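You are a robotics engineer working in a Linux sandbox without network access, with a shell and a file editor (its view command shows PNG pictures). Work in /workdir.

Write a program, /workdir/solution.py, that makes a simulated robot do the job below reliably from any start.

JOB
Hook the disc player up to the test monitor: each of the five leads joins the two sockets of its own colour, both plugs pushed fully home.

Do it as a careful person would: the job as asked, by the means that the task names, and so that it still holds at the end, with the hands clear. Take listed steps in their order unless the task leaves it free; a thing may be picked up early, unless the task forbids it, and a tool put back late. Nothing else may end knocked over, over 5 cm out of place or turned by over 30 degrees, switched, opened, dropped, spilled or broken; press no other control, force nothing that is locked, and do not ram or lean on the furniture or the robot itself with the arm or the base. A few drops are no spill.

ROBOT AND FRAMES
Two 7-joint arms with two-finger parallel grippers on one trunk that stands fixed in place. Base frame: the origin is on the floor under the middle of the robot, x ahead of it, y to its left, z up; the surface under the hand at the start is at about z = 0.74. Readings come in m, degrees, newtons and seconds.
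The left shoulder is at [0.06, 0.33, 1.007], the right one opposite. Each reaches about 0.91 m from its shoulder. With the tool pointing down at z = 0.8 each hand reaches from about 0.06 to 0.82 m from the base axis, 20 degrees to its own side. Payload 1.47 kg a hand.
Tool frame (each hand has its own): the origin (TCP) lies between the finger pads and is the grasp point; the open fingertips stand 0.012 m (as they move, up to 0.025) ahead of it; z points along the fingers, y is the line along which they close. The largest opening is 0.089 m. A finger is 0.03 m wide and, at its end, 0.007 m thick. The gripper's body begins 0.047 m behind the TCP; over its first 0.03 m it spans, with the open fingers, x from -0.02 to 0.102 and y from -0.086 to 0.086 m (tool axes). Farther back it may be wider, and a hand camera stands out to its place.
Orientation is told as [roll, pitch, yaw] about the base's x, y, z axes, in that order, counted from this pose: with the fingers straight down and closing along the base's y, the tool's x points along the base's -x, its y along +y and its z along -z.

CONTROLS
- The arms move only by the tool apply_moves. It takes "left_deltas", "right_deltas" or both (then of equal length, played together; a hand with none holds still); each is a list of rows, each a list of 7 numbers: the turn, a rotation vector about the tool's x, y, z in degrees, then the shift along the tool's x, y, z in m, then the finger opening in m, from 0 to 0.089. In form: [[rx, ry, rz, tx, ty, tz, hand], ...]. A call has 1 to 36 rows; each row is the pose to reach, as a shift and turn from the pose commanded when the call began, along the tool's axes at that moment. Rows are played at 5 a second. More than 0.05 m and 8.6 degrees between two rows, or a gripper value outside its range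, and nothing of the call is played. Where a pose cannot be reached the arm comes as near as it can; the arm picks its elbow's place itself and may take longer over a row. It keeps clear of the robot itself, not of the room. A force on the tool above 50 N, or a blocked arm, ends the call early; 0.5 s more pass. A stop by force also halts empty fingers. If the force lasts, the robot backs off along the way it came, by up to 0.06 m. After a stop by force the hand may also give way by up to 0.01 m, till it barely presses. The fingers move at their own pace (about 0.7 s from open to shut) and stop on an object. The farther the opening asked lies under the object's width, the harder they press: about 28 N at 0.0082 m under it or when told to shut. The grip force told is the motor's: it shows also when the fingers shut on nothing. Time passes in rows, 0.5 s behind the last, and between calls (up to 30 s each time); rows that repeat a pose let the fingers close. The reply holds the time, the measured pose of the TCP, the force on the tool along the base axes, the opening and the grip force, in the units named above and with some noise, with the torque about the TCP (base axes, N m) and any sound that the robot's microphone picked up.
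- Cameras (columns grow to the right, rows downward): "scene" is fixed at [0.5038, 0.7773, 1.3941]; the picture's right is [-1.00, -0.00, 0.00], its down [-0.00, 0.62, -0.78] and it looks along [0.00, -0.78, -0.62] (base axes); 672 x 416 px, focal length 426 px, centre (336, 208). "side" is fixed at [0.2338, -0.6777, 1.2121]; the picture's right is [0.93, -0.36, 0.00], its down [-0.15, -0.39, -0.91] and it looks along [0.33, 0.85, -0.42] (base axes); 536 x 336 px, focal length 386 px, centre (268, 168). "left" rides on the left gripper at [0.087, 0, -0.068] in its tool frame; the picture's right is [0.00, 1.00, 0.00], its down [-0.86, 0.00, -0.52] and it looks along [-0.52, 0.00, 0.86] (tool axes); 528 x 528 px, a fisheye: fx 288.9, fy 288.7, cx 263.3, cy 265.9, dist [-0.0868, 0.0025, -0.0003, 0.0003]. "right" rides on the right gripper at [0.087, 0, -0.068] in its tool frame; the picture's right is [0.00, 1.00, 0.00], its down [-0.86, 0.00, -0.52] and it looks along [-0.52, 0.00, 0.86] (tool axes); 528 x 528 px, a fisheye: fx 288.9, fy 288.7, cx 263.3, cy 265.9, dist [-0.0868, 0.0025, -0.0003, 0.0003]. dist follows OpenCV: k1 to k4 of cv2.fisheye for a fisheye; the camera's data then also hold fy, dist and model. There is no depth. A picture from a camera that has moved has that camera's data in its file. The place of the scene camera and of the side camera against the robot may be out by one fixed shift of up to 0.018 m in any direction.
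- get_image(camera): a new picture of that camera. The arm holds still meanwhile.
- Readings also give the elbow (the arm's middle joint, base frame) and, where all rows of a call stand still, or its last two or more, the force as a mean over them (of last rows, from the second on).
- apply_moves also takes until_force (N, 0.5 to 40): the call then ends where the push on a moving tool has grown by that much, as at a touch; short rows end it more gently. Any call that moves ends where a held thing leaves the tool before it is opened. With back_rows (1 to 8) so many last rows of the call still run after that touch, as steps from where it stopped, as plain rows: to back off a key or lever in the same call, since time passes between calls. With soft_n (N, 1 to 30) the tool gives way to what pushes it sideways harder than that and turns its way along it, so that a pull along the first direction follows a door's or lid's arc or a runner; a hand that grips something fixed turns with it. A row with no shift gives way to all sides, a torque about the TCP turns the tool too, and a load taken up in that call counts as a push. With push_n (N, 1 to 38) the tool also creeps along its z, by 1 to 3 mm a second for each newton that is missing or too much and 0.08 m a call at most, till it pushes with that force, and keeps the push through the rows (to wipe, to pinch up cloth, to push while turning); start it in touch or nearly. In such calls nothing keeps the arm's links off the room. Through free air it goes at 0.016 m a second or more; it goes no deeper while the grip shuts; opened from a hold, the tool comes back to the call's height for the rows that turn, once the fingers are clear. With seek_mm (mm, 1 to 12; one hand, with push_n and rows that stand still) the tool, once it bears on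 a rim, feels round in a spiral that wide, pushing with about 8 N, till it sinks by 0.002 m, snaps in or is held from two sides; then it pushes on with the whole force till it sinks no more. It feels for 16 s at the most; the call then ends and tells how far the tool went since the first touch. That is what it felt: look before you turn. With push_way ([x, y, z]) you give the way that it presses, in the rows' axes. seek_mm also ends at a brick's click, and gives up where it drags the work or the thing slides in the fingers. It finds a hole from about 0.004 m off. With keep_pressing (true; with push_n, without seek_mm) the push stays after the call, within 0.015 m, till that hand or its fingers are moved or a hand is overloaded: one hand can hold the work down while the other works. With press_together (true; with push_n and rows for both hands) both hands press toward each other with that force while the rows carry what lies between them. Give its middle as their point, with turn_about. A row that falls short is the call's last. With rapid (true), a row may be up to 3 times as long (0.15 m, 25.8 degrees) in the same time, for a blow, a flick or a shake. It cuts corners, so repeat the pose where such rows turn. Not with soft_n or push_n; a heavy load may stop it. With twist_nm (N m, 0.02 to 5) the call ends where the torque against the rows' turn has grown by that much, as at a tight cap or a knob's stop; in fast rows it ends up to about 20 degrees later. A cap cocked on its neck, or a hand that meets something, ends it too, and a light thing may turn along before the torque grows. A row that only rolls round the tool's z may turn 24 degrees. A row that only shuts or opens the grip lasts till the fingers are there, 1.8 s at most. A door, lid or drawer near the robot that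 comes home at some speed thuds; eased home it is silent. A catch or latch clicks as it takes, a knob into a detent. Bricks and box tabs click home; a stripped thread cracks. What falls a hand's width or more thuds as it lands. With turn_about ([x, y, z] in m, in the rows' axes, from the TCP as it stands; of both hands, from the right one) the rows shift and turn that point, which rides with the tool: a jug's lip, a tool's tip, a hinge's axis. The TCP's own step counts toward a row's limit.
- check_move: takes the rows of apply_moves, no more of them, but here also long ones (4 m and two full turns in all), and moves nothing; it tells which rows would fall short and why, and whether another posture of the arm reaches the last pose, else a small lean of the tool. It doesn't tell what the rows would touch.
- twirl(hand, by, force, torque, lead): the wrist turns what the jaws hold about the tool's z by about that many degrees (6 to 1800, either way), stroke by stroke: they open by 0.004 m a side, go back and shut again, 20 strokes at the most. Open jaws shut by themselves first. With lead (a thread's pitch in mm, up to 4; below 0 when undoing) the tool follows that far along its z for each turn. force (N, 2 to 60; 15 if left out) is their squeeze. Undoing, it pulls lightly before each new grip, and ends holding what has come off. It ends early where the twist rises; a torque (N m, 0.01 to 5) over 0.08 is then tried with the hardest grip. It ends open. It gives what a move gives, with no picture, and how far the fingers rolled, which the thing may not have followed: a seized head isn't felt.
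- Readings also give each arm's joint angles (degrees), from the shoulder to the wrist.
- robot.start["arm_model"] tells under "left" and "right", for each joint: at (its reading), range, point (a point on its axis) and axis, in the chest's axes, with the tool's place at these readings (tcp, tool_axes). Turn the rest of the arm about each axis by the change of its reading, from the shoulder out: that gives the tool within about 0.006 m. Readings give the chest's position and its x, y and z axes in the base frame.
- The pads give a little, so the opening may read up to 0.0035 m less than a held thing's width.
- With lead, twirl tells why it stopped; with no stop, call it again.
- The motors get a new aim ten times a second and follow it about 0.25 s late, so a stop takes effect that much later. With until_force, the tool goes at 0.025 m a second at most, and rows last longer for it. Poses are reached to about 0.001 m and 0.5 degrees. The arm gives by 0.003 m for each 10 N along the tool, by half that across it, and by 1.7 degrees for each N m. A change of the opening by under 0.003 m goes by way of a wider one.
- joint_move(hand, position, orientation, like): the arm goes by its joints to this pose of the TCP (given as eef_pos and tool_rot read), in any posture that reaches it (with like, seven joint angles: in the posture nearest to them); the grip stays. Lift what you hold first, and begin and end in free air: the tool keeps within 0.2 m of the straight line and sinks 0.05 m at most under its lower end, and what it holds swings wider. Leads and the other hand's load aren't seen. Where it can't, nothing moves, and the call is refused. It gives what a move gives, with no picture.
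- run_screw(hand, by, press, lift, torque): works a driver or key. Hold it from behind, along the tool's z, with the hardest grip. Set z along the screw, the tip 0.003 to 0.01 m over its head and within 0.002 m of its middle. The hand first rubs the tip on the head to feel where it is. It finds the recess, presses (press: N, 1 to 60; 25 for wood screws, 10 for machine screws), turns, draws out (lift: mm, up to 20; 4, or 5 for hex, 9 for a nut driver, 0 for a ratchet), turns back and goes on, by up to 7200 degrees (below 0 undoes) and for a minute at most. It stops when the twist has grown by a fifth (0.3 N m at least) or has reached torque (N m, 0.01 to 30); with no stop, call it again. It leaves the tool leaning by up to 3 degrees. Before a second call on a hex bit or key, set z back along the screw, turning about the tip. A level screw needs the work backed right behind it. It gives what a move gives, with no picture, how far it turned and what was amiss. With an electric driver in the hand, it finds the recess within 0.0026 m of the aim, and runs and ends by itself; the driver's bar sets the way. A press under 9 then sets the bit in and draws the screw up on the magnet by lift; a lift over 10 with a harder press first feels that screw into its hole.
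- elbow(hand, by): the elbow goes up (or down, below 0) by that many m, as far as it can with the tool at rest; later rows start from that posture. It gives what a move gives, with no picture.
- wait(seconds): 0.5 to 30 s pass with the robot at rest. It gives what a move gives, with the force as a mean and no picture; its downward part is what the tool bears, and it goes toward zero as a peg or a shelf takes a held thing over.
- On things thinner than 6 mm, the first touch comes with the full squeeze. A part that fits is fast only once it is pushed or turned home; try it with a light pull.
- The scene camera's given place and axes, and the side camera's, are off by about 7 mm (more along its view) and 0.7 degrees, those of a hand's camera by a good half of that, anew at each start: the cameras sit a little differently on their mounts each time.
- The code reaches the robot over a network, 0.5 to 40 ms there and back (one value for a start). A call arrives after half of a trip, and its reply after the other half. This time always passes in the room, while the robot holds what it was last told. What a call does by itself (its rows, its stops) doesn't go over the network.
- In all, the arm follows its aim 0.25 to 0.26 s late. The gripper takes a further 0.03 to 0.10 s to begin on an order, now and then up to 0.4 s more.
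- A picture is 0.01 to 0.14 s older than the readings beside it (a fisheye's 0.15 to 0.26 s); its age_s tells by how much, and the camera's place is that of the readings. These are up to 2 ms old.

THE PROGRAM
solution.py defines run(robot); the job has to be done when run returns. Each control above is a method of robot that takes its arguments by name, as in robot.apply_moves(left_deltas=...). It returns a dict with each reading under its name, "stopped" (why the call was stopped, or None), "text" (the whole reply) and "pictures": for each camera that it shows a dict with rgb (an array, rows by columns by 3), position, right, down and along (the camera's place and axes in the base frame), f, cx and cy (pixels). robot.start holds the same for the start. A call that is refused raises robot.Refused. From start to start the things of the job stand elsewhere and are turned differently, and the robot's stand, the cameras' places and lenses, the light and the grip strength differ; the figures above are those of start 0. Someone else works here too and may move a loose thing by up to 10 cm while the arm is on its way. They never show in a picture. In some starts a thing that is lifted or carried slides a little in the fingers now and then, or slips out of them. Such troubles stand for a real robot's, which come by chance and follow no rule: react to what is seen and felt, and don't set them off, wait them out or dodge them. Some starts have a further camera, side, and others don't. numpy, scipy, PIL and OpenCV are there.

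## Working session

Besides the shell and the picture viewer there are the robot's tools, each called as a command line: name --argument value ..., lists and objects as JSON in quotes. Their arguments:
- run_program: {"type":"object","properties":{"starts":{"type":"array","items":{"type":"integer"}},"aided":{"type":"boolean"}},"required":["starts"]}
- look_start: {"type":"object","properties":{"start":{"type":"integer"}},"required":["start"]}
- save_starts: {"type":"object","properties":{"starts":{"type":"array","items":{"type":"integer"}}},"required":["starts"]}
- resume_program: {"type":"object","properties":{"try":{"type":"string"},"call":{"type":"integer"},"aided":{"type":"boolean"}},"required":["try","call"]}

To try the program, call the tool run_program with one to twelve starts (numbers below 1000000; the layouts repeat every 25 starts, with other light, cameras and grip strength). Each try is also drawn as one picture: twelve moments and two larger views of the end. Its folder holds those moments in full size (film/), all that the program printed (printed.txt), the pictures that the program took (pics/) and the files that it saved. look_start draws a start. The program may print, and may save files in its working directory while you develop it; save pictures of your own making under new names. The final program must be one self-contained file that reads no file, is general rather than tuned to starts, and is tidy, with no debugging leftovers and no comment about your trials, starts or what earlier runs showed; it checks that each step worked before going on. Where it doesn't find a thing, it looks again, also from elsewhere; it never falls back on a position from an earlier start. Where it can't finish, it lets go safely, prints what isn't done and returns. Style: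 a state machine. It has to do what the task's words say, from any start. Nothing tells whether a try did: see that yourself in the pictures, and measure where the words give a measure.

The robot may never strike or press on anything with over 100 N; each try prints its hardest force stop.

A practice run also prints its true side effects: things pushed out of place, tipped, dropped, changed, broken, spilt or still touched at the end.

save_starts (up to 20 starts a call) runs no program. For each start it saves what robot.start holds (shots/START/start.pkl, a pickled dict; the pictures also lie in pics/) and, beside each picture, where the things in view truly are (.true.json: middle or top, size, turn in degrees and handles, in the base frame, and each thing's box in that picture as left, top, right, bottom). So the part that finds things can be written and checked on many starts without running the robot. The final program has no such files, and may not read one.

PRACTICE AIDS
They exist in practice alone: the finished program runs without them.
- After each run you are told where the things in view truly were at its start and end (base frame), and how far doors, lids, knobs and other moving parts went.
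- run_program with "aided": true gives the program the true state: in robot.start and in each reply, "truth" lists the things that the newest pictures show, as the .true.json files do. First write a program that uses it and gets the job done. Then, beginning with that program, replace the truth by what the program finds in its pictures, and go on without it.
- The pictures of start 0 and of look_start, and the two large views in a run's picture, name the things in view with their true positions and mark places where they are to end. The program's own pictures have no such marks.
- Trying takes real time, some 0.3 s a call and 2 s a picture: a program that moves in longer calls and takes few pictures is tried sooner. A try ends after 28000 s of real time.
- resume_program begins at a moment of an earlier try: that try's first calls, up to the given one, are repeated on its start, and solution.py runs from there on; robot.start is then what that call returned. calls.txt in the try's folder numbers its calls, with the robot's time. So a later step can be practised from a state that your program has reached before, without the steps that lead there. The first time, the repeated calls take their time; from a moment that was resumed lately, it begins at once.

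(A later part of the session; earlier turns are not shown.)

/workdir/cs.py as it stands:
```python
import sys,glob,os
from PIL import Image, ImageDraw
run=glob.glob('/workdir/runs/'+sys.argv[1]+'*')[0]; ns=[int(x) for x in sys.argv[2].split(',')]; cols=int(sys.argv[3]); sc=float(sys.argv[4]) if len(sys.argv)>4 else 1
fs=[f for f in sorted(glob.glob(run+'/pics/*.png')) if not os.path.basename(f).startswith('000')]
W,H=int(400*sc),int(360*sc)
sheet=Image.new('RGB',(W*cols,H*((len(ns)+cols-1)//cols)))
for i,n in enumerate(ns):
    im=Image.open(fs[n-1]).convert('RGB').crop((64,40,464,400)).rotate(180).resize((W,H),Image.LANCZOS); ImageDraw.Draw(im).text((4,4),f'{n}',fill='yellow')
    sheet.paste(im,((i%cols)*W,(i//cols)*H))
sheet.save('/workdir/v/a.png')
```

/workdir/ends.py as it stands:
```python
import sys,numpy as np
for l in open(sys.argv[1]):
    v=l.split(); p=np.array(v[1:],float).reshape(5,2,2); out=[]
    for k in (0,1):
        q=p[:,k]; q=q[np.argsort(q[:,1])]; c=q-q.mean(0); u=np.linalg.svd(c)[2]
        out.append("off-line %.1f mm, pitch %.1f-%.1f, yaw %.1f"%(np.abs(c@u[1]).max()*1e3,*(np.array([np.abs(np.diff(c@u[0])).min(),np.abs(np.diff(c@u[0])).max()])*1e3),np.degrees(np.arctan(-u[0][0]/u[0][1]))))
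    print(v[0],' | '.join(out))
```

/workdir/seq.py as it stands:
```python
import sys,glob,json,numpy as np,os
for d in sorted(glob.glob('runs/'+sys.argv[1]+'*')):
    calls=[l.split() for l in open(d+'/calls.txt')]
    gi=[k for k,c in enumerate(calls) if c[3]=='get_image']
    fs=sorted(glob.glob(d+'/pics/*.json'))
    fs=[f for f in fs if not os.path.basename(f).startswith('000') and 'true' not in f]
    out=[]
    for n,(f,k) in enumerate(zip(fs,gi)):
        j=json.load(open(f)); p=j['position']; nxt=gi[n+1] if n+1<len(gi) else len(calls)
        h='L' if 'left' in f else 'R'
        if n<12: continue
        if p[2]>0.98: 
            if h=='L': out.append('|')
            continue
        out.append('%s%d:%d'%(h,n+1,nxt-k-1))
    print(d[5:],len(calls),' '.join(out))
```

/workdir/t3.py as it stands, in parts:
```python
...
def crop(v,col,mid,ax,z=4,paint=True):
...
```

```bash
cd /workdir && cat > ends029.txt <<'E'
179 .687 .148 .668 -.196 .687 .116 .683 -.065 .688 .214 .679 -.098 .686 .083 .676 -.131 .687 .182 .672 -.163
229 .687 .148 .668 -.196 .687 .115 .683 -.065 .688 .214 .679 -.098 .686 .082 .675 -.131 .688 .181 .672 -.164
243 .683 .3 .674 -.05 .682 .267 .675 .082 .685 .366 .675 .049 .681 .234 .674 .016 .684 .333 .674 -.017
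228 .68 .259 .679 -.094 .679 .226 .687 .037 .683 .325 .685 .004 .677 .193 .683 -.029 .681 .291 .681 -.062
249 .678 .17 .694 -.165 .684 .138 .687 -.033 .665 .235 .688 -.066 .691 .105 .69 -.099 .672 .202 .692 -.132
246 .691 .18 .692 -.157 .694 .148 .699 -.025 .685 .246 .697 -.058 .697 .115 .696 -.091 .688 .213 .694 -.124
227 .67 .133 .694 -.214 .673 .1 .69 -.082 .666 .199 .691 -.115 .675 .067 .692 -.148 .668 .166 .693 -.181
230 .676 .301 .681 -.046 .678 .268 .697 .085 .673 .367 .693 .052 .679 .235 .689 .02 .675 .334 .685 -.013
231 .689 .124 .69 -.209 .691 .092 .689 -.078 .685 .19 .689 -.111 .694 .059 .689 -.144 .687 .157 .69 -.176
232 .694 .29 .673 -.057 .695 .257 .666 .074 .692 .355 .668 .042 .697 .224 .67 .009 .693 .323 .671 -.024
233 .703 .24 .693 -.107 .703 .207 .69 .025 .703 .306 .691 -.008 .703 .174 .691 -.041 .703 .272 .693 -.074
234 .685 .187 .699 -.16 .691 .155 .699 -.028 .675 .252 .699 -.061 .696 .122 .699 -.094 .68 .22 .699 -.127
E
python3 ends.py ends029.txt; python3 seq.py 029; python3 - <<'E'
import glob,os
from PIL import Image, ImageDraw
ds=sorted(glob.glob('/workdir/runs/029*'))
W,H=330,150
sheet=Image.new('RGB',(W*4,H*6))
for i,d in enumerate(ds):
    for k,h in enumerate(('left','right')):
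        f=sorted(glob.glob(d+f'/pics/*{h}.png'))[-1]
        im=Image.open(f).convert('RGB').crop((154,160,374,260)).rotate(180).resize((W,H),Image.LANCZOS); ImageDraw.Draw(im).text((4,4),d[-3:]+h[0],fill='red')
        n=2*i+k; sheet.paste(im,((n%4)*W,(n//4)*H))
sheet.save('/workdir/v/a.png')
E
```

```text
179 off-line 0.4 mm, pitch 32.0-34.0, yaw -0.7 | off-line 0.4 mm, pitch 32.2-33.2, yaw -6.5
229 off-line 0.3 mm, pitch 33.0-33.0, yaw -0.9 | off-line 0.4 mm, pitch 32.2-33.2, yaw -6.4
243 off-line 0.0 mm, pitch 33.0-33.0, yaw -1.7 | off-line 0.4 mm, pitch 33.0-33.0, yaw -0.5
228 off-line 0.4 mm, pitch 32.0-34.1, yaw -2.4 | off-line 0.0 mm, pitch 32.1-33.1, yaw -3.5
249 off-line 0.3 mm, pitch 32.6-33.7, yaw 11.2 | off-line 0.4 mm, pitch 33.0-33.1, yaw 3.1
246 off-line 0.0 mm, pitch 32.1-33.1, yaw 5.2 | off-line 0.4 mm, pitch 33.0-33.1, yaw -2.9
227 off-line 0.4 mm, pitch 33.1-33.1, yaw 4.0 | off-line 0.0 mm, pitch 33.0-33.0, yaw 1.7
230 off-line 0.3 mm, pitch 33.0-33.1, yaw 2.6 | off-line 0.0 mm, pitch 32.2-33.2, yaw -7.0
231 off-line 0.4 mm, pitch 32.1-33.1, yaw 3.8 | off-line 0.4 mm, pitch 32.0-33.0, yaw 0.5
232 off-line 0.4 mm, pitch 32.0-33.1, yaw 2.1 | off-line 0.4 mm, pitch 32.1-33.1, yaw 3.0
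233 off-line 0.0 mm, pitch 32.0-34.0, yaw -0.0 | off-line 0.6 mm, pitch 33.0-33.0, yaw 1.4
234 off-line 0.4 mm, pitch 32.4-33.4, yaw 9.3 | off-line 0.0 mm, pitch 33.0-33.0, yaw -0.0
029_start179 296 | R15:9 R16:11 R17:1 | R20:9 R21:11 R22:1 | L25:9 L26:11 L27:1 | L30:9 L31:11 L32:2 | L35:9 L36:11 L37:1 | R40:9 R41:11 R42:1 | R45:9 R46:11 R47:1 | L50:9 L51:11 L52:1 | R55:9 R56:11 R57:1 | L60:9 L61:11 L62:1 L63:0 R64:1
029_start227 299 | L15:9 L16:11 L17:1 | R20:9 R21:11 R22:1 | R25:9 R26:11 R27:1 | R30:9 R31:11 R32:1 | L35:9 L36:11 L37:2 | L40:9 L41:13 L42:1 | L45:9 L46:11 L47:1 | R50:9 R51:11 R52:1 | R55:9 R56:11 R57:1 | L60:9 L61:11 L62:1 L63:0 R64:1
029_start228 329 | L15:9 L16:11 L17:1 | R20:11 L21:14 | R24:9 R25:11 R26:1 | R29:9 R30:11 R31:1 | R34:9 R35:12 R36:1 | R39:9 R40:11 R41:1 | R44:9 R45:11 R46:1 | L49:9 L50:11 L51:2 | L54:9 L55:11 L56:1 | L59:9 L60:11 L61:1 | L64:9 L65:11 L66:1 L67:0 R68:1
029_start229 299 | R15:9 R16:12 R17:1 | R20:9 R21:13 R22:1 | L25:9 L26:11 L27:1 | L30:9 L31:11 L32:1 | L35:9 L36:11 L37:2 | R40:9 R41:11 R42:1 | R45:9 R46:11 R47:1 | L50:9 L51:11 L52:1 | R55:9 R56:11 R57:1 | L60:9 L61:11 L62:1 L63:0 R64:1
029_start230 315 | L15:11 | R18:9 R19:12 R20:1 | R23:9 R24:11 R25:1 | L28:9 L29:11 L30:1 | R33:9 R34:11 R35:1 | L38:9 L39:11 L40:1 | L43:9 L44:11 L45:1 | R48:9 R49:12 R50:1 | L53:9 L54:11 L55:1 | R58:9 R59:13 R60:1 | L63:9 L64:11 L65:1 L66:0 R67:1
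029_start231 297 | R15:9 R16:11 R17:1 | L20:9 L21:11 L22:1 | R25:9 R26:11 R27:1 | R30:9 R31:11 R32:1 | R35:9 R36:11 R37:1 | L40:9 L41:11 L42:2 | R45:9 R46:11 R47:1 | L50:9 L51:11 L52:1 | L55:9 L56:11 L57:1 | L60:9 L61:11 L62:1 L63:0 R64:1
029_start232 326 | R15:9 R16:11 R17:1 | L20:9 L21:11 L22:1 | R25:9 R26:15 | R29:9 R30:11 R31:1 | R34:9 R35:11 R36:1 | L39:9 L40:11 L41:1 | R44:9 R45:11 R46:1 | R49:9 R50:11 R51:1 | L54:9 L55:11 L56:1 | L59:9 L60:11 L61:2 | L64:9 L65:11 L66:1 L67:0 R68:1
029_start233 299 | L15:9 L16:12 L17:1 | L20:9 L21:11 L22:1 | R25:9 R26:11 R27:1 | R30:9 R31:11 R32:1 | R35:9 R36:11 R37:1 | L40:9 L41:11 L42:2 | R45:9 R46:12 R47:1 | L50:9 L51:11 L52:1 | L55:9 L56:11 L57:2 | R60:9 R61:11 R62:1 L63:0 R64:1
029_start234 320 | R15:9 R16:11 R17:1 | L20:10 | R23:9 R24:11 R25:1 | R28:9 R29:11 R30:1 | L33:9 L34:11 L35:1 | R38:9 R39:11 R40:1 | L43:9 L44:11 L45:1 | L48:5 | L51:9 L52:11 L53:2 | L56:9 L57:11 L58:1 | R61:9 R62:11 R63:1 | L66:9 L67:11 L68:1 L69:0 R70:1
029_start243 330 | L15:10 | R18:9 R19:11 R20:1 | R23:9 R24:12 R25:1 | R28:9 R29:11 R30:1 | R33:9 R34:11 R35:1 | R38:9 R39:11 R40:1 | L43:9 L44:12 L45:1 | L48:10 | L51:9 L52:11 L53:1 | L56:9 L57:11 L58:1 | L61:9 L62:13 L63:2 | L66:9 L67:11 L68:1 L69:0 R70:1
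029_start246 351 | R15:9 R16:11 R17:1 | L20:12 | L23:14 | L26:10 | L29:9 L30:15 L31:1 | L34:9 L35:11 L36:1 | L39:9 L40:11 L41:1 | L44:9 L45:12 L46:2 | L49:9 L50:11 L51:1 | R54:9 R55:11 R56:1 | R59:9 R60:11 R61:1 | R64:9 R65:11 R66:1 | R69:9 R70:11 R71:1 L72:0 R73:1
029_start249 330 | L15:9 L16:11 L17:1 | R20:11 L21:15 | R24:9 R25:11 R26:1 | R29:9 R30:11 R31:1 | R34:9 R35:11 R36:1 | L39:9 L40:12 L41:1 | L44:9 L45:12 L46:1 | L49:9 L50:11 L51:2 | L54:9 L55:11 L56:1 | R59:9 R60:11 R61:1 | R64:9 R65:11 R66:1 L67:0 R68:1
```

View /workdir/v/a.png

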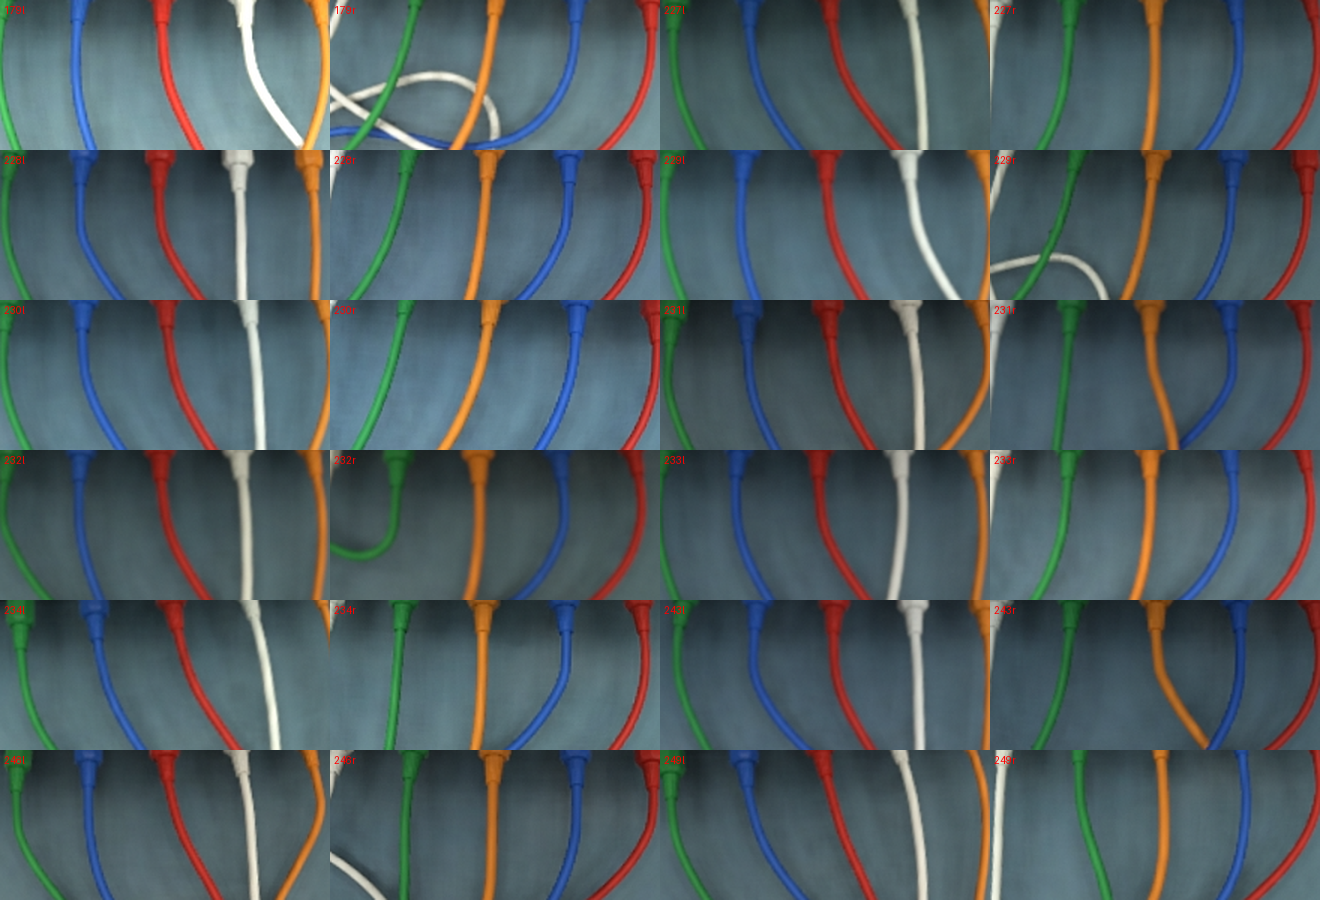

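```bash
cd /workdir && cat > endsheet.py <<'E'
import glob,os,sys
from PIL import Image, ImageDraw
ds=sorted(glob.glob('/workdir/runs/'+sys.argv[1]+'*'))
W,H=464,128
sheet=Image.new('RGB',(W*4,H*6))
for i,d in enumerate(ds):
    for k,h in enumerate(('left','right')):
        f=sorted(glob.glob(d+f'/pics/*{h}.png'))[-1]
        im=Image.open(f).convert('RGB').crop((119,245,409,325)).rotate(180).resize((W,H),Image.LANCZOS); ImageDraw.Draw(im).text((4,H-12),d.split('start')[1]+h[0],fill='yellow')
        n=2*i+k; sheet.paste(im,((n%4)*W,(n//4)*H))
sheet.save('/workdir/v/b.png')
E
python3 endsheet.py 029; python3 cs.py 029_start232 24,25,26,28,29,30 3 0.9; sed -n 76,104p runs/029_start232/calls.txt
```

```text
76 121.9 s apply_moves
77 121.9 s get_image
78 122.0 s get_image
79 126.5 s apply_moves
80 126.5 s get_image
81 127.6 s apply_moves
82 128.9 s apply_moves
83 130.5 s apply_moves
84 131.6 s apply_moves
85 132.9 s apply_moves
86 134.7 s apply_moves
87 135.4 s apply_moves
88 137.1 s apply_moves
89 146.3 s apply_moves
90 146.3 s get_image
91 147.5 s apply_moves
92 149.2 s apply_moves
93 150.2 s apply_moves
94 150.9 s apply_moves
95 153.2 s apply_moves
96 154.9 s apply_moves
97 163.0 s apply_moves
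98 163.7 s apply_moves
99 165.4 s apply_moves
100 166.8 s apply_moves
101 173.8 s apply_moves
102 177.8 s apply_moves
103 179.1 s apply_moves
104 180.5 s apply_moves
```

View /workdir/v/b.png

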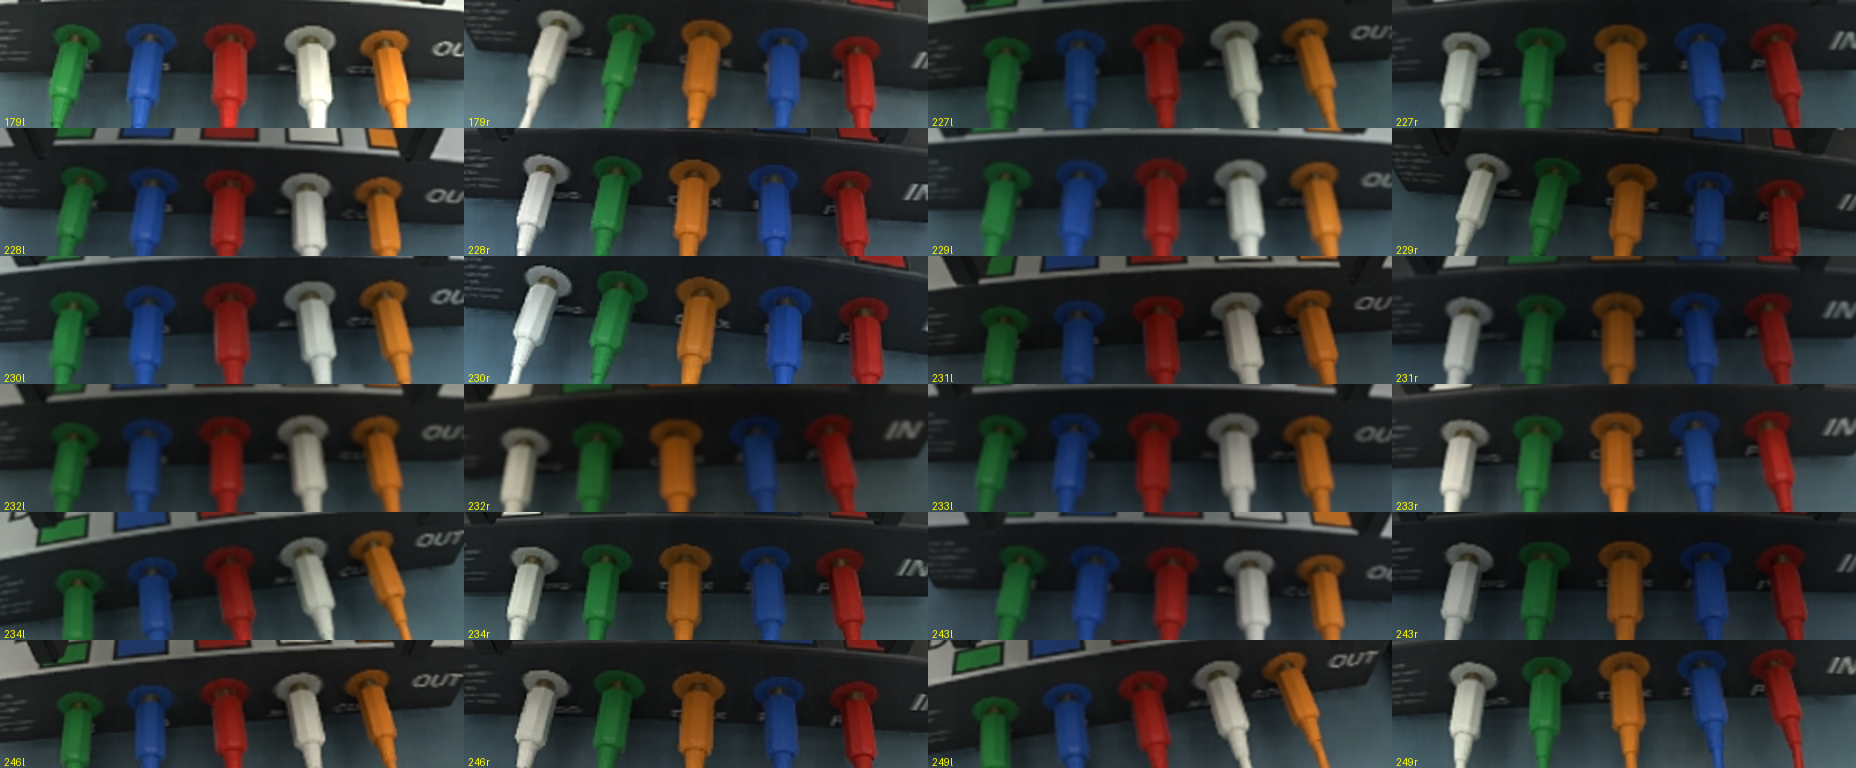

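View /workdir/v/a.png

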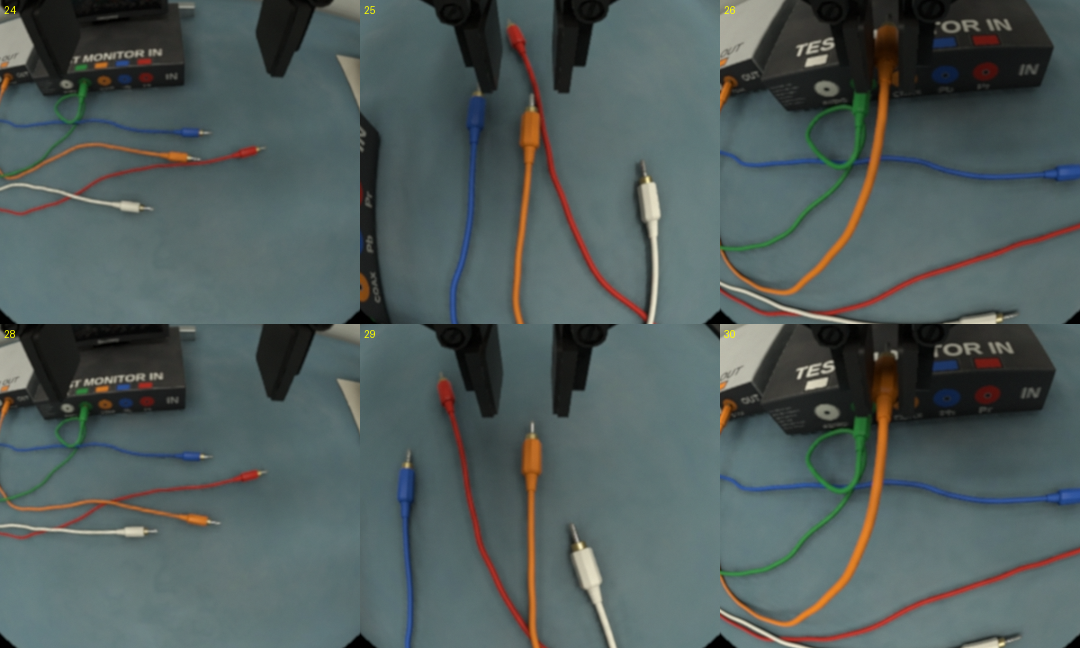

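run_program --starts '[618,2000,2001,2010,2011,2012,2013,2014,2015,2016,2017,2019]'

```text
start 618: the program ran to its end; ended at 510 s after 314 calls; force stops 0; side effects: none; picture: runs/030_start618/film.png
truly, at the start (base frame, m): red phono lead middle [0.436, 0.01, 0.743]; red plug middle [0.437, 0.262, 0.746], turned 12.0 degrees; red plug middle [0.44, -0.241, 0.746], turned 29.0 degrees; white phono lead middle [0.475, 0.151, 0.743]; white plug middle [0.504, 0.401, 0.746], turned 13.0 degrees; white plug middle [0.458, -0.1, 0.746], turned 6.0 degrees; green phono lead middle [0.536, 0.164, 0.743]; green plug middle [0.544, 0.416, 0.746], turned 16.0 degrees; green plug middle [0.533, -0.087, 0.746], turned 11.0 degrees; orange phono lead middle [0.645, 0.063, 0.743]; orange plug middle [0.604, 0.31, 0.746], turned 31.0 degrees; orange plug middle [0.69, -0.184, 0.746], turned 24.0 degrees; blue phono lead middle [0.626, 0.077, 0.744]; blue plug middle [0.671, 0.325, 0.746], turned -10.0 degrees; blue plug middle [0.61, -0.173, 0.746], turned 171.0 degrees; blue damper middle [0.503, 0.526, 0.753], turned -90.0 degrees
truly, at the end (base frame, m): red phono lead middle [0.58, 0.128, 0.763]; red plug middle [0.682, 0.302, 0.772], turned -90.0 degrees; red plug middle [0.674, -0.05, 0.772], turned -44.0 degrees; white phono lead middle [0.549, 0.184, 0.755]; white plug middle [0.681, 0.269, 0.772], turned -135.0 degrees; white plug middle [0.675, 0.082, 0.772], turned 86.0 degrees; green phono lead middle [0.572, 0.213, 0.755]; green plug middle [0.684, 0.368, 0.772], turned -179.0 degrees; green plug middle [0.675, 0.049, 0.772], turned 88.0 degrees; orange phono lead middle [0.553, 0.133, 0.751]; orange plug middle [0.68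, 0.236, 0.772], turned 133.0 degrees; orange plug middle [0.674, 0.016, 0.772], turned 86.0 degrees; blue phono lead middle [0.588, 0.153, 0.758]; blue plug middle [0.683, 0.335, 0.772], turned -90.0 degrees; blue plug middle [0.674, -0.017, 0.772], turned -91.0 degrees; blue damper middle [0.503, 0.526, 0.753], turned -90.0 degrees
All five leads are home at both ends.

start 2000: the program ran to its end; ended at 492 s after 299 calls; force stops 0; side effects: none; picture: runs/030_start2000/film.png
truly, at the start (base frame, m): red phono lead middle [0.446, 0.116, 0.744]; red plug middle [0.428, 0.367, 0.746], turned 9.0 degrees; red plug middle [0.505, -0.126, 0.747], turned 112.0 degrees; white phono lead middle [0.433, -0.009, 0.743]; white plug middle [0.412, 0.237, 0.746], turned 16.0 degrees; white plug middle [0.484, -0.252, 0.746], turned 44.0 degrees; green phono lead middle [0.487, 0.06, 0.743]; green plug middle [0.551, 0.303, 0.746], turned 1.0 degrees; green plug middle [0.433, -0.185, 0.747], turned 75.0 degrees; orange phono lead middle [0.521, 0.031, 0.744]; orange plug middle [0.486, 0.274, 0.746], turned 8.0 degrees; orange plug middle [0.581, -0.21, 0.746], turned -180.0 degrees; blue phono lead middle [0.645, 0.139, 0.743]; blue plug middle [0.632, 0.39, 0.746], turned 14.0 degrees; blue plug middle [0.662, -0.112, 0.746], turned 23.0 degrees; blue damper middle [0.503, 0.476, 0.753], turned -90.0 degrees
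truly, at the end (base frame, m): red phono lead middle [0.576, 0.051, 0.758]; red plug middle [0.679, 0.227, 0.772], turned -81.0 degrees; red plug middle [0.68, -0.111, 0.772], turned -94.0 degrees; white phono lead middle [0.553, 0.105, 0.757]; white plug middle [0.684, 0.195, 0.772], turned -175.0 degrees; white plug middle [0.684, 0.02, 0.772], turned 87.0 degrees; green phono lead middle [0.563, 0.138, 0.755]; green plug middle [0.669, 0.293, 0.772], turned 159.0 degrees; green plug middle [0.683, -0.013, 0.772], turned 88.0 degrees; orange phono lead middle [0.558, 0.061, 0.753]; orange plug middle [0.689, 0.162, 0.772], turned -115.0 degrees; orange plug middle [0.682, -0.046, 0.772], turned 36.0 degrees; blue phono lead middle [0.574, 0.089, 0.753]; blue plug middle [0.674, 0.26, 0.772], turned -118.0 degrees; blue plug middle [0.681, -0.078, 0.772], turned -91.0 degrees; blue damper middle [0.503, 0.476, 0.753], turned -90.0 degrees
All five leads are home at both ends.

start 2001: the program ran to its end; ended at 565 s after 328 calls; force stops 0; side effects: none; picture: runs/030_start2001/film.png
truly, at the start (base frame, m): red phono lead middle [0.423, 0.048, 0.743]; red plug middle [0.395, 0.298, 0.746], turned 18.0 degrees; red plug middle [0.456, -0.201, 0.746], turned 22.0 degrees; white phono lead middle [0.509, 0.112, 0.743]; white plug middle [0.496, 0.363, 0.746], turned 18.0 degrees; white plug middle [0.527, -0.139, 0.746], turned 14.0 degrees; green phono lead middle [0.552, 0.172, 0.743]; green plug middle [0.559, 0.423, 0.746], turned 8.0 degrees; green plug middle [0.558, -0.079, 0.746], turned 12.0 degrees; orange phono lead middle [0.59, 0.087, 0.744]; orange plug middle [0.587, 0.337, 0.746], turned 163.0 degrees; orange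 plug middle [0.581, -0.163, 0.746], turned 173.0 degrees; blue phono lead middle [0.639, 0.161, 0.743]; blue plug middle [0.65, 0.413, 0.746], turned 9.0 degrees; blue plug middle [0.634, -0.09, 0.746], turned 18.0 degrees; blue damper middle [0.503, 0.526, 0.753], turned -90.0 degrees
truly, at the end (base frame, m): red phono lead middle [0.571, 0.131, 0.76]; red plug middle [0.696, 0.29, 0.772], turned -112.0 degrees; red plug middle [0.655, -0.043, 0.772], turned -12.0 degrees; white phono lead middle [0.556, 0.171, 0.755]; white plug middle [0.697, 0.257, 0.772], turned -88.0 degrees; white plug middle [0.664, 0.089, 0.772], turned -94.0 degrees; green phono lead middle [0.566, 0.218, 0.753]; green plug middle [0.693, 0.356, 0.772], turned 93.0 degrees; green plug middle [0.661, 0.056, 0.772], turned 82.0 degrees; orange phono lead middle [0.555, 0.136, 0.755]; orange plug middle [0.698, 0.225, 0.772], turned -88.0 degrees; orange plug middle [0.659, 0.023, 0.772], turned -94.0 degrees; blue phono lead middle [0.573, 0.167, 0.753]; blue plug middle [0.694, 0.323, 0.772], turned -171.0 degrees; blue plug middle [0.657, -0.01, 0.772], turned -52.0 degrees; blue damper middle [0.503, 0.526, 0.753], turned -90.0 degrees
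All five leads are home at both ends.

start 2010: the program ran to its end; ended at 494 s after 297 calls; force stops 0; side effects: none; picture: runs/030_start2010/film.png
truly, at the start (base frame, m): red phono lead middle [0.43, 0.064, 0.743]; red plug middle [0.429, 0.315, 0.746], turned 9.0 degrees; red plug middle [0.445, -0.187, 0.746], turned 19.0 degrees; white phono lead middle [0.438, 0.029, 0.744]; white plug middle [0.496, 0.274, 0.746], turned 169.0 degrees; white plug middle [0.399, -0.219, 0.746], turned 1.0 degrees; green phono lead middle [0.572, 0.026, 0.743]; green plug middle [0.559, 0.277, 0.746], turned 18.0 degrees; green plug middle [0.59, -0.225, 0.746], turned 14.0 degrees; orange phono lead middle [0.591, 0.15, 0.743]; orange plug middle [0.583, 0.401, 0.746], turned 12.0 degrees; orange plug middle [0.603, -0.102, 0.746], turned 21.0 degrees; blue phono lead middle [0.639, 0.087, 0.743]; blue plug middle [0.628, 0.339, 0.746], turned 14.0 degrees; blue plug middle [0.655, -0.164, 0.746], turned 23.0 degrees; blue damper middle [0.503, 0.476, 0.753], turned -90.0 degrees
truly, at the end (base frame, m): red phono lead middle [0.572, 0.068, 0.761]; red plug middle [0.663, 0.236, 0.772], turned 153.0 degrees; red plug middle [0.684, -0.104, 0.772], turned -127.0 degrees; white phono lead middle [0.543, 0.117, 0.754]; white plug middle [0.662, 0.203, 0.772], turned -104.0 degrees; white plug middle [0.682, 0.028, 0.772], turned 89.0 degrees; green phono lead middle [0.573, 0.131, 0.755]; green plug middle [0.665, 0.302, 0.772], turned 88.0 degrees; green plug middle [0.683, -0.005, 0.772], turned 90.0 degrees; orange phono lead middle [0.548, 0.082, 0.754]; orange plug middle [0.66, 0.17, 0.772], turned 156.0 degrees; orange plug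 middle [0.683, -0.038, 0.772], turned 50.0 degrees; blue phono lead middle [0.575, 0.101, 0.754]; blue plug middle [0.664, 0.269, 0.772], turned -153.0 degrees; blue plug middle [0.683, -0.071, 0.772], turned 22.0 degrees; blue damper middle [0.503, 0.476, 0.753], turned -90.0 degrees
All five leads are home at both ends.

start 2011: the program ran to its end; ended at 486 s after 301 calls; force stops 0; side effects: none; picture: runs/030_start2011/film.png
truly, at the start (base frame, m): red phono lead middle [0.594, 0.098, 0.743]; red plug middle [0.653, 0.338, 0.746], turned 8.0 degrees; red plug middle [0.558, -0.146, 0.746], turned 14.0 degrees; white phono lead middle [0.599, 0.109, 0.745]; white plug middle [0.608, 0.356, 0.746], turned 168.0 degrees; white plug middle [0.609, -0.138, 0.746], turned -1.0 degrees; green phono lead middle [0.503, 0.176, 0.743]; green plug middle [0.537, 0.426, 0.746], turned 10.0 degrees; green plug middle [0.474, -0.073, 0.746], turned 6.0 degrees; orange phono lead middle [0.611, 0.081, 0.745]; orange plug middle [0.579, 0.325, 0.746], turned -2.0 degrees; orange plug middle [0.677, -0.16, 0.746], turned -171.0 degrees; blue phono lead middle [0.66, 0.178, 0.743]; blue plug middle [0.674, 0.429, 0.746], turned 0.0 degrees; blue plug middle [0.627, -0.069, 0.747], turned 83.0 degrees; test monitor middle [0.771, 0.07, 0.844], turned -94.0 degrees
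truly, at the end (base frame, m): red phono lead middle [0.583, 0.182, 0.756]; red plug middle [0.696, 0.35, 0.772], turned 89.0 degrees; red plug middle [0.669, 0.011, 0.772], turned 84.0 degrees; white phono lead middle [0.616, 0.178, 0.757]; white plug middle [0.695, 0.317, 0.772], turned -91.0 degrees; white plug middle [0.678, 0.142, 0.772], turned 86.0 degrees; green phono lead middle [0.576, 0.272, 0.755]; green plug middle [0.698, 0.416, 0.772], turned 89.0 degrees; green plug middle [0.675, 0.11, 0.772], turned 84.0 degrees; orange phono lead middle [0.615, 0.14, 0.76]; orange plug middle [0.694, 0.284, 0.772], turned 64.0 degrees; orange plug middle [0.673, 0.077, 0.772], turned -93.0 degrees; blue phono lead middle [0.584, 0.223, 0.752]; blue plug middle [0.697, 0.383, 0.772], turned -107.0 degrees; blue plug middle [0.671, 0.044, 0.772], turned 82.0 degrees; blue damper middle [0.503, 0.576, 0.753], turned -90.0 degrees
All five leads are home at both ends.

start 2012: the program ran to its end; ended at 492 s after 297 calls; force stops 0; side effects: none; picture: runs/030_start2012/film.png
truly, at the start (base frame, m): red phono lead middle [0.456, -0.03, 0.743]; red plug middle [0.488, 0.219, 0.746], turned 4.0 degrees; red plug middle [0.428, -0.28, 0.746], turned 8.0 degrees; white phono lead middle [0.544, -0.035, 0.743]; white plug middle [0.553, 0.216, 0.746], turned 13.0 degrees; white plug middle [0.54, -0.287, 0.746], turned 9.0 degrees; green phono lead middle [0.594, -0.018, 0.743]; green plug middle [0.592, 0.234, 0.746], turned 20.0 degrees; green plug middle [0.59, -0.269, 0.746], turned 8.0 degrees; orange phono lead middle [0.623, 0.059, 0.743]; orange plug middle [0.625, 0.311, 0.746], turned 13.0 degrees; orange plug middle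 [0.624, -0.192, 0.746], turned 21.0 degrees; blue phono lead middle [0.694, -0.02, 0.743]; blue plug middle [0.677, 0.231, 0.746], turned 15.0 degrees; blue plug middle [0.716, -0.271, 0.746], turned 24.0 degrees; blue damper middle [0.553, 0.426, 0.753], turned -90.0 degrees
truly, at the end (base frame, m): red phono lead middle [0.615, 0.014, 0.76]; red plug middle [0.73, 0.181, 0.772], turned -133.0 degrees; red plug middle [0.707, -0.155, 0.772], turned 49.0 degrees; white phono lead middle [0.589, 0.068, 0.754]; white plug middle [0.732, 0.148, 0.772], turned 151.0 degrees; white plug middle [0.705, -0.023, 0.772], turned 89.0 degrees; green phono lead middle [0.617, 0.079, 0.755]; green plug middle [0.726, 0.247, 0.772], turned -86.0 degrees; green plug middle [0.706, -0.056, 0.772], turned 93.0 degrees; orange phono lead middle [0.606, 0.046, 0.754]; orange plug middle [0.735, 0.115, 0.772], turned 94.0 degrees; orange plug middle [0.706, -0.089, 0.772], turned -39.0 degrees; blue phono lead middle [0.618, 0.052, 0.751]; blue plug middle [0.728, 0.214, 0.772], turned 153.0 degrees; blue plug middle [0.707, -0.122, 0.772], turned -20.0 degrees; blue damper middle [0.553, 0.426, 0.753], turned -90.0 degrees
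All five leads are home at both ends.

start 2013: the program ran to its end; ended at 486 s after 296 calls; force stops 0; side effects: none; picture: runs/030_start2013/film.png
truly, at the start (base frame, m): red phono lead middle [0.437, -0.117, 0.743]; red plug middle [0.397, 0.131, 0.746], turned 21.0 degrees; red plug middle [0.482, -0.365, 0.746], turned 25.0 degrees; white phono lead middle [0.491, 0.038, 0.743]; white plug middle [0.497, 0.289, 0.746], turned 18.0 degrees; white plug middle [0.491, -0.214, 0.746], turned 14.0 degrees; green phono lead middle [0.557, -0.101, 0.743]; green plug middle [0.537, 0.149, 0.746], turned 13.0 degrees; green plug middle [0.581, -0.35, 0.746], turned 18.0 degrees; orange phono lead middle [0.59, -0.072, 0.744]; orange plug middle [0.584, 0.178, 0.746], turned 14.0 degrees; orange plug middle [0.543, -0.317, 0.746], turned 38.0 degrees; blue phono lead middle [0.665, -0.039, 0.743]; blue plug middle [0.646, 0.212, 0.746], turned 16.0 degrees; blue plug middle [0.689, -0.289, 0.746], turned 25.0 degrees; blue damper middle [0.503, 0.376, 0.753], turned -90.0 degrees
truly, at the end (base frame, m): red phono lead middle [0.598, -0.04, 0.759]; red plug middle [0.694, 0.144, 0.772], turned 88.0 degrees; red plug middle [0.702, -0.206, 0.772], turned -81.0 degrees; white phono lead middle [0.57, 0.024, 0.753]; white plug middle [0.696, 0.111, 0.772], turned -112.0 degrees; white plug middle [0.702, -0.074, 0.772], turned 34.0 degrees; green phono lead middle [0.586, 0.049, 0.754]; green plug middle [0.689, 0.21, 0.772], turned 130.0 degrees; green plug middle [0.702, -0.107, 0.772], turned 64.0 degrees; orange phono lead middle [0.589, -0.034, 0.756]; orange plug middle [0.698, 0.078, 0.772], turned 94.0 degrees; orange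 plug middle [0.702, -0.14, 0.772], turned 86.0 degrees; blue phono lead middle [0.599, -0.001, 0.752]; blue plug middle [0.691, 0.177, 0.772], turned -86.0 degrees; blue plug middle [0.702, -0.173, 0.772], turned -90.0 degrees; blue damper middle [0.503, 0.376, 0.753], turned -90.0 degrees
All five leads are home at both ends.

start 2014: the program ran to its end; ended at 529 s after 314 calls; force stops 0; side effects: none; picture: runs/030_start2014/film.png
truly, at the start (base frame, m): red phono lead middle [0.493, 0.011, 0.743]; red plug middle [0.445, 0.255, 0.746], turned 21.0 degrees; red plug middle [0.548, -0.233, 0.746], turned 33.0 degrees; white phono lead middle [0.503, 0.0, 0.744]; white plug middle [0.507, 0.248, 0.746], turned -164.0 degrees; white plug middle [0.489, -0.25, 0.746], turned 10.0 degrees; green phono lead middle [0.582, 0.014, 0.743]; green plug middle [0.55, 0.26, 0.746], turned 19.0 degrees; green plug middle [0.636, -0.23, 0.746], turned 27.0 degrees; orange phono lead middle [0.577, 0.138, 0.744]; orange plug middle [0.567, 0.388, 0.746], turned 15.0 degrees; orange plug middle [0.571, -0.11, 0.747], turned 82.0 degrees; blue phono lead middle [0.611, 0.136, 0.743]; blue plug middle [0.595, 0.384, 0.746], turned 17.0 degrees; blue plug middle [0.667, -0.108, 0.746], turned 61.0 degrees; blue damper middle [0.503, 0.476, 0.753], turned -90.0 degrees
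truly, at the end (base frame, m): red phono lead middle [0.563, 0.078, 0.76]; red plug middle [0.669, 0.242, 0.772], turned -133.0 degrees; red plug middle [0.664, -0.095, 0.772], turned 57.0 degrees; white phono lead middle [0.541, 0.132, 0.755]; white plug middle [0.67, 0.21, 0.772], turned 165.0 degrees; white plug middle [0.671, 0.037, 0.772], turned 85.0 degrees; green phono lead middle [0.569, 0.137, 0.757]; green plug middle [0.666, 0.308, 0.772], turned -107.0 degrees; green plug middle [0.67, 0.004, 0.772], turned -98.0 degrees; orange phono lead middle [0.561, 0.113, 0.754]; orange plug middle [0.671, 0.177, 0.772], turned 105.0 degrees; orange plug middle [0.668, -0.029, 0.772], turned 87.0 degrees; blue phono lead middle [0.568, 0.118, 0.752]; blue plug middle [0.667, 0.275, 0.772], turned 11.0 degrees; blue plug middle [0.666, -0.062, 0.772], turned -74.0 degrees; blue damper middle [0.503, 0.476, 0.753], turned -90.0 degrees
All five leads are home at both ends.

start 2015: the program ran to its end; ended at 510 s after 312 calls; force stops 0; side effects: none; picture: runs/030_start2015/film.png
truly, at the start (base frame, m): red phono lead middle [0.406, 0.041, 0.743]; red plug middle [0.346, 0.285, 0.746], turned 25.0 degrees; red plug middle [0.471, -0.202, 0.746], turned 29.0 degrees; white phono lead middle [0.535, 0.001, 0.743]; white plug middle [0.522, 0.252, 0.746], turned 23.0 degrees; white plug middle [0.553, -0.25, 0.746], turned 18.0 degrees; green phono lead middle [0.64, -0.019, 0.744]; green plug middle [0.656, 0.23, 0.746], turned 11.0 degrees; green plug middle [0.633, -0.269, 0.746], turned 6.0 degrees; orange phono lead middle [0.565, 0.127, 0.743]; orange plug middle [0.548, 0.378, 0.746], turned 14.0 degrees; orange plug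 middle [0.587, -0.124, 0.746], turned 23.0 degrees; blue phono lead middle [0.643, 0.119, 0.743]; blue plug middle [0.631, 0.36, 0.746], turned 137.0 degrees; blue plug middle [0.663, -0.122, 0.746], turned 156.0 degrees
truly, at the end (base frame, m): red phono lead middle [0.596, 0.08, 0.755]; red plug middle [0.702, 0.24, 0.772], turned -90.0 degrees; red plug middle [0.697, -0.093, 0.772], turned 61.0 degrees; white phono lead middle [0.603, 0.086, 0.758]; white plug middle [0.702, 0.207, 0.772], turned 91.0 degrees; white plug middle [0.698, 0.039, 0.772], turned 93.0 degrees; green phono lead middle [0.594, 0.148, 0.752]; green plug middle [0.702, 0.306, 0.772], turned -106.0 degrees; green plug middle [0.697, 0.006, 0.772], turned 88.0 degrees; orange phono lead middle [0.576, 0.096, 0.756]; orange plug middle [0.702, 0.174, 0.772], turned 120.0 degrees; orange plug middle [0.697, -0.027, 0.772], turned 89.0 degrees; blue phono lead middle [0.6, 0.118, 0.752]; blue plug middle [0.702, 0.273, 0.772], turned 175.0 degrees; blue plug middle [0.697, -0.06, 0.772], turned 50.0 degrees; blue damper middle [0.503, 0.476, 0.753], turned -90.0 degrees
All five leads are home at both ends.

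start 2016: the program ran to its end; ended at 500 s after 298 calls; force stops 0; side effects: none; picture: runs/030_start2016/film.png
truly, at the start (base frame, m): red phono lead middle [0.422, -0.021, 0.743]; red plug middle [0.442, 0.229, 0.746], turned 7.0 degrees; red plug middle [0.407, -0.272, 0.746], turned 11.0 degrees; white phono lead middle [0.476, 0.075, 0.743]; white plug middle [0.462, 0.326, 0.746], turned 18.0 degrees; white plug middle [0.496, -0.176, 0.746], turned 14.0 degrees; green phono lead middle [0.588, -0.021, 0.743]; green plug middle [0.571, 0.23, 0.746], turned 89.0 degrees; green plug middle [0.61, -0.272, 0.746], turned 15.0 degrees; orange phono lead middle [0.561, 0.052, 0.743]; orange plug middle [0.594, 0.301, 0.746], turned 0.0 degrees; orange plug middle [0.533, -0.198, 0.746], turned 10.0 degrees; blue phono lead middle [0.637, 0.072, 0.743]; blue plug middle [0.64, 0.324, 0.746], turned 11.0 degrees; blue plug middle [0.639, -0.179, 0.746], turned 20.0 degrees
truly, at the end (base frame, m): red phono lead middle [0.555, 0.034, 0.759]; red plug middle [0.66, 0.195, 0.772], turned 17.0 degrees; red plug middle [0.659, -0.143, 0.772], turned 42.0 degrees; white phono lead middle [0.539, 0.076, 0.754]; white plug middle [0.659, 0.162, 0.772], turned -157.0 degrees; white plug middle [0.68, -0.013, 0.772], turned 79.0 degrees; green phono lead middle [0.577, 0.093, 0.757]; green plug middle [0.662, 0.261, 0.772], turned 65.0 degrees; green plug middle [0.675, -0.045, 0.772], turned -142.0 degrees; orange phono lead middle [0.568, 0.04, 0.754]; orange plug middle [0.658, 0.129, 0.772], turned -88.0 degrees; orange plug middle [0.67, -0.078, 0.772], turned 139.0 degrees; blue phono lead middle [0.573, 0.074, 0.753]; blue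 plug middle [0.661, 0.228, 0.772], turned -98.0 degrees; blue plug middle [0.665, -0.11, 0.772], turned -97.0 degrees; blue damper middle [0.503, 0.426, 0.753], turned -90.0 degrees
All five leads are home at both ends.

start 2017: the program ran to its end; ended at 532 s after 327 calls; force stops 0; side effects: none; picture: runs/030_start2017/film.png
truly, at the start (base frame, m): red phono lead middle [0.426, 0.037, 0.744]; red plug middle [0.414, 0.288, 0.746], turned -178.0 degrees; red plug middle [0.438, -0.214, 0.746], turned 3.0 degrees; white phono lead middle [0.437, -0.028, 0.743]; white plug middle [0.361, 0.211, 0.746], turned -161.0 degrees; white plug middle [0.475, -0.274, 0.746], turned 3.0 degrees; green phono lead middle [0.518, 0.033, 0.743]; green plug middle [0.497, 0.283, 0.746], turned 22.0 degrees; green plug middle [0.544, -0.217, 0.746], turned 18.0 degrees; orange phono lead middle [0.631, -0.018, 0.743]; orange plug middle [0.607, 0.229, 0.746], turned 10.0 degrees; orange plug middle [0.675, -0.264, 0.746], turned 102.0 degrees; blue phono lead middle [0.607, 0.055, 0.744]; blue plug middle [0.64, 0.303, 0.746], turned -1.0 degrees; blue plug middle [0.615, -0.192, 0.746], turned 151.0 degrees
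truly, at the end (base frame, m): red phono lead middle [0.597, 0.013, 0.762]; red plug middle [0.697, 0.185, 0.772], turned -34.0 degrees; red plug middle [0.702, -0.156, 0.772], turned 157.0 degrees; white phono lead middle [0.57, 0.072, 0.757]; white plug middle [0.699, 0.152, 0.772], turned -154.0 degrees; white plug middle [0.702, -0.024, 0.772], turned 89.0 degrees; green phono lead middle [0.587, 0.097, 0.756]; green plug middle [0.694, 0.251, 0.772], turned -106.0 degrees; green plug middle [0.702, -0.057, 0.772], turned -89.0 degrees; orange phono lead middle [0.576, 0.024, 0.752]; orange plug middle [0.7, 0.119, 0.772], turned 101.0 degrees; orange plug middle [0.702, -0.09, 0.772], turned -68.0 degrees; blue phono lead middle [0.597, 0.048, 0.755]; blue plug middle [0.696, 0.218, 0.772], turned 94.0 degrees; blue plug middle [0.702, -0.123, 0.772], turned 89.0 degrees; blue damper middle [0.503, 0.426, 0.753], turned -90.0 degrees
All five leads are home at both ends.

start 2019: the program ran to its end; ended at 534 s after 330 calls; force stops 0; side effects: none; picture: runs/030_start2019/film.png
truly, at the start (base frame, m): red phono lead middle [0.425, 0.068, 0.743]; red plug middle [0.46, 0.317, 0.746], turned 3.0 degrees; red plug middle [0.394, -0.181, 0.746], turned 7.0 degrees; white phono lead middle [0.469, 0.062, 0.743]; white plug middle [0.508, 0.311, 0.746], turned 6.0 degrees; white plug middle [0.436, -0.187, 0.746], turned 2.0 degrees; green phono lead middle [0.542, 0.131, 0.743]; green plug middle [0.545, 0.383, 0.746], turned 17.0 degrees; green plug middle [0.544, -0.12, 0.746], turned 13.0 degrees; orange phono lead middle [0.663, 0.062, 0.743]; orange plug middle [0.655, 0.313, 0.746], turned 12.0 degrees; orange plug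 middle [0.675, -0.19, 0.746], turned 21.0 degrees; blue phono lead middle [0.621, 0.142, 0.743]; blue plug middle [0.613, 0.394, 0.746], turned 13.0 degrees; blue plug middle [0.633, -0.109, 0.746], turned 22.0 degrees
truly, at the end (base frame, m): red phono lead middle [0.582, 0.105, 0.759]; red plug middle [0.686, 0.271, 0.772], turned -123.0 degrees; red plug middle [0.688, -0.062, 0.772], turned -13.0 degrees; white phono lead middle [0.558, 0.156, 0.753]; white plug middle [0.687, 0.238, 0.772], turned 177.0 degrees; white plug middle [0.687, 0.07, 0.772], turned -88.0 degrees; green phono lead middle [0.574, 0.178, 0.753]; green plug middle [0.684, 0.337, 0.772], turned 124.0 degrees; green plug middle [0.688, 0.037, 0.772], turned -89.0 degrees; orange phono lead middle [0.567, 0.132, 0.754]; orange plug middle [0.689, 0.205, 0.772], turned 93.0 degrees; orange plug middle [0.688, 0.004, 0.772], turned 87.0 degrees; blue phono lead middle [0.583, 0.14, 0.752]; blue plug middle [0.685, 0.304, 0.772], turned 141.0 degrees; blue plug middle [0.688, -0.029, 0.772], turned 46.0 degrees; blue damper middle [0.503, 0.526, 0.753], turned -90.0 degrees
All five leads are home at both ends.
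```

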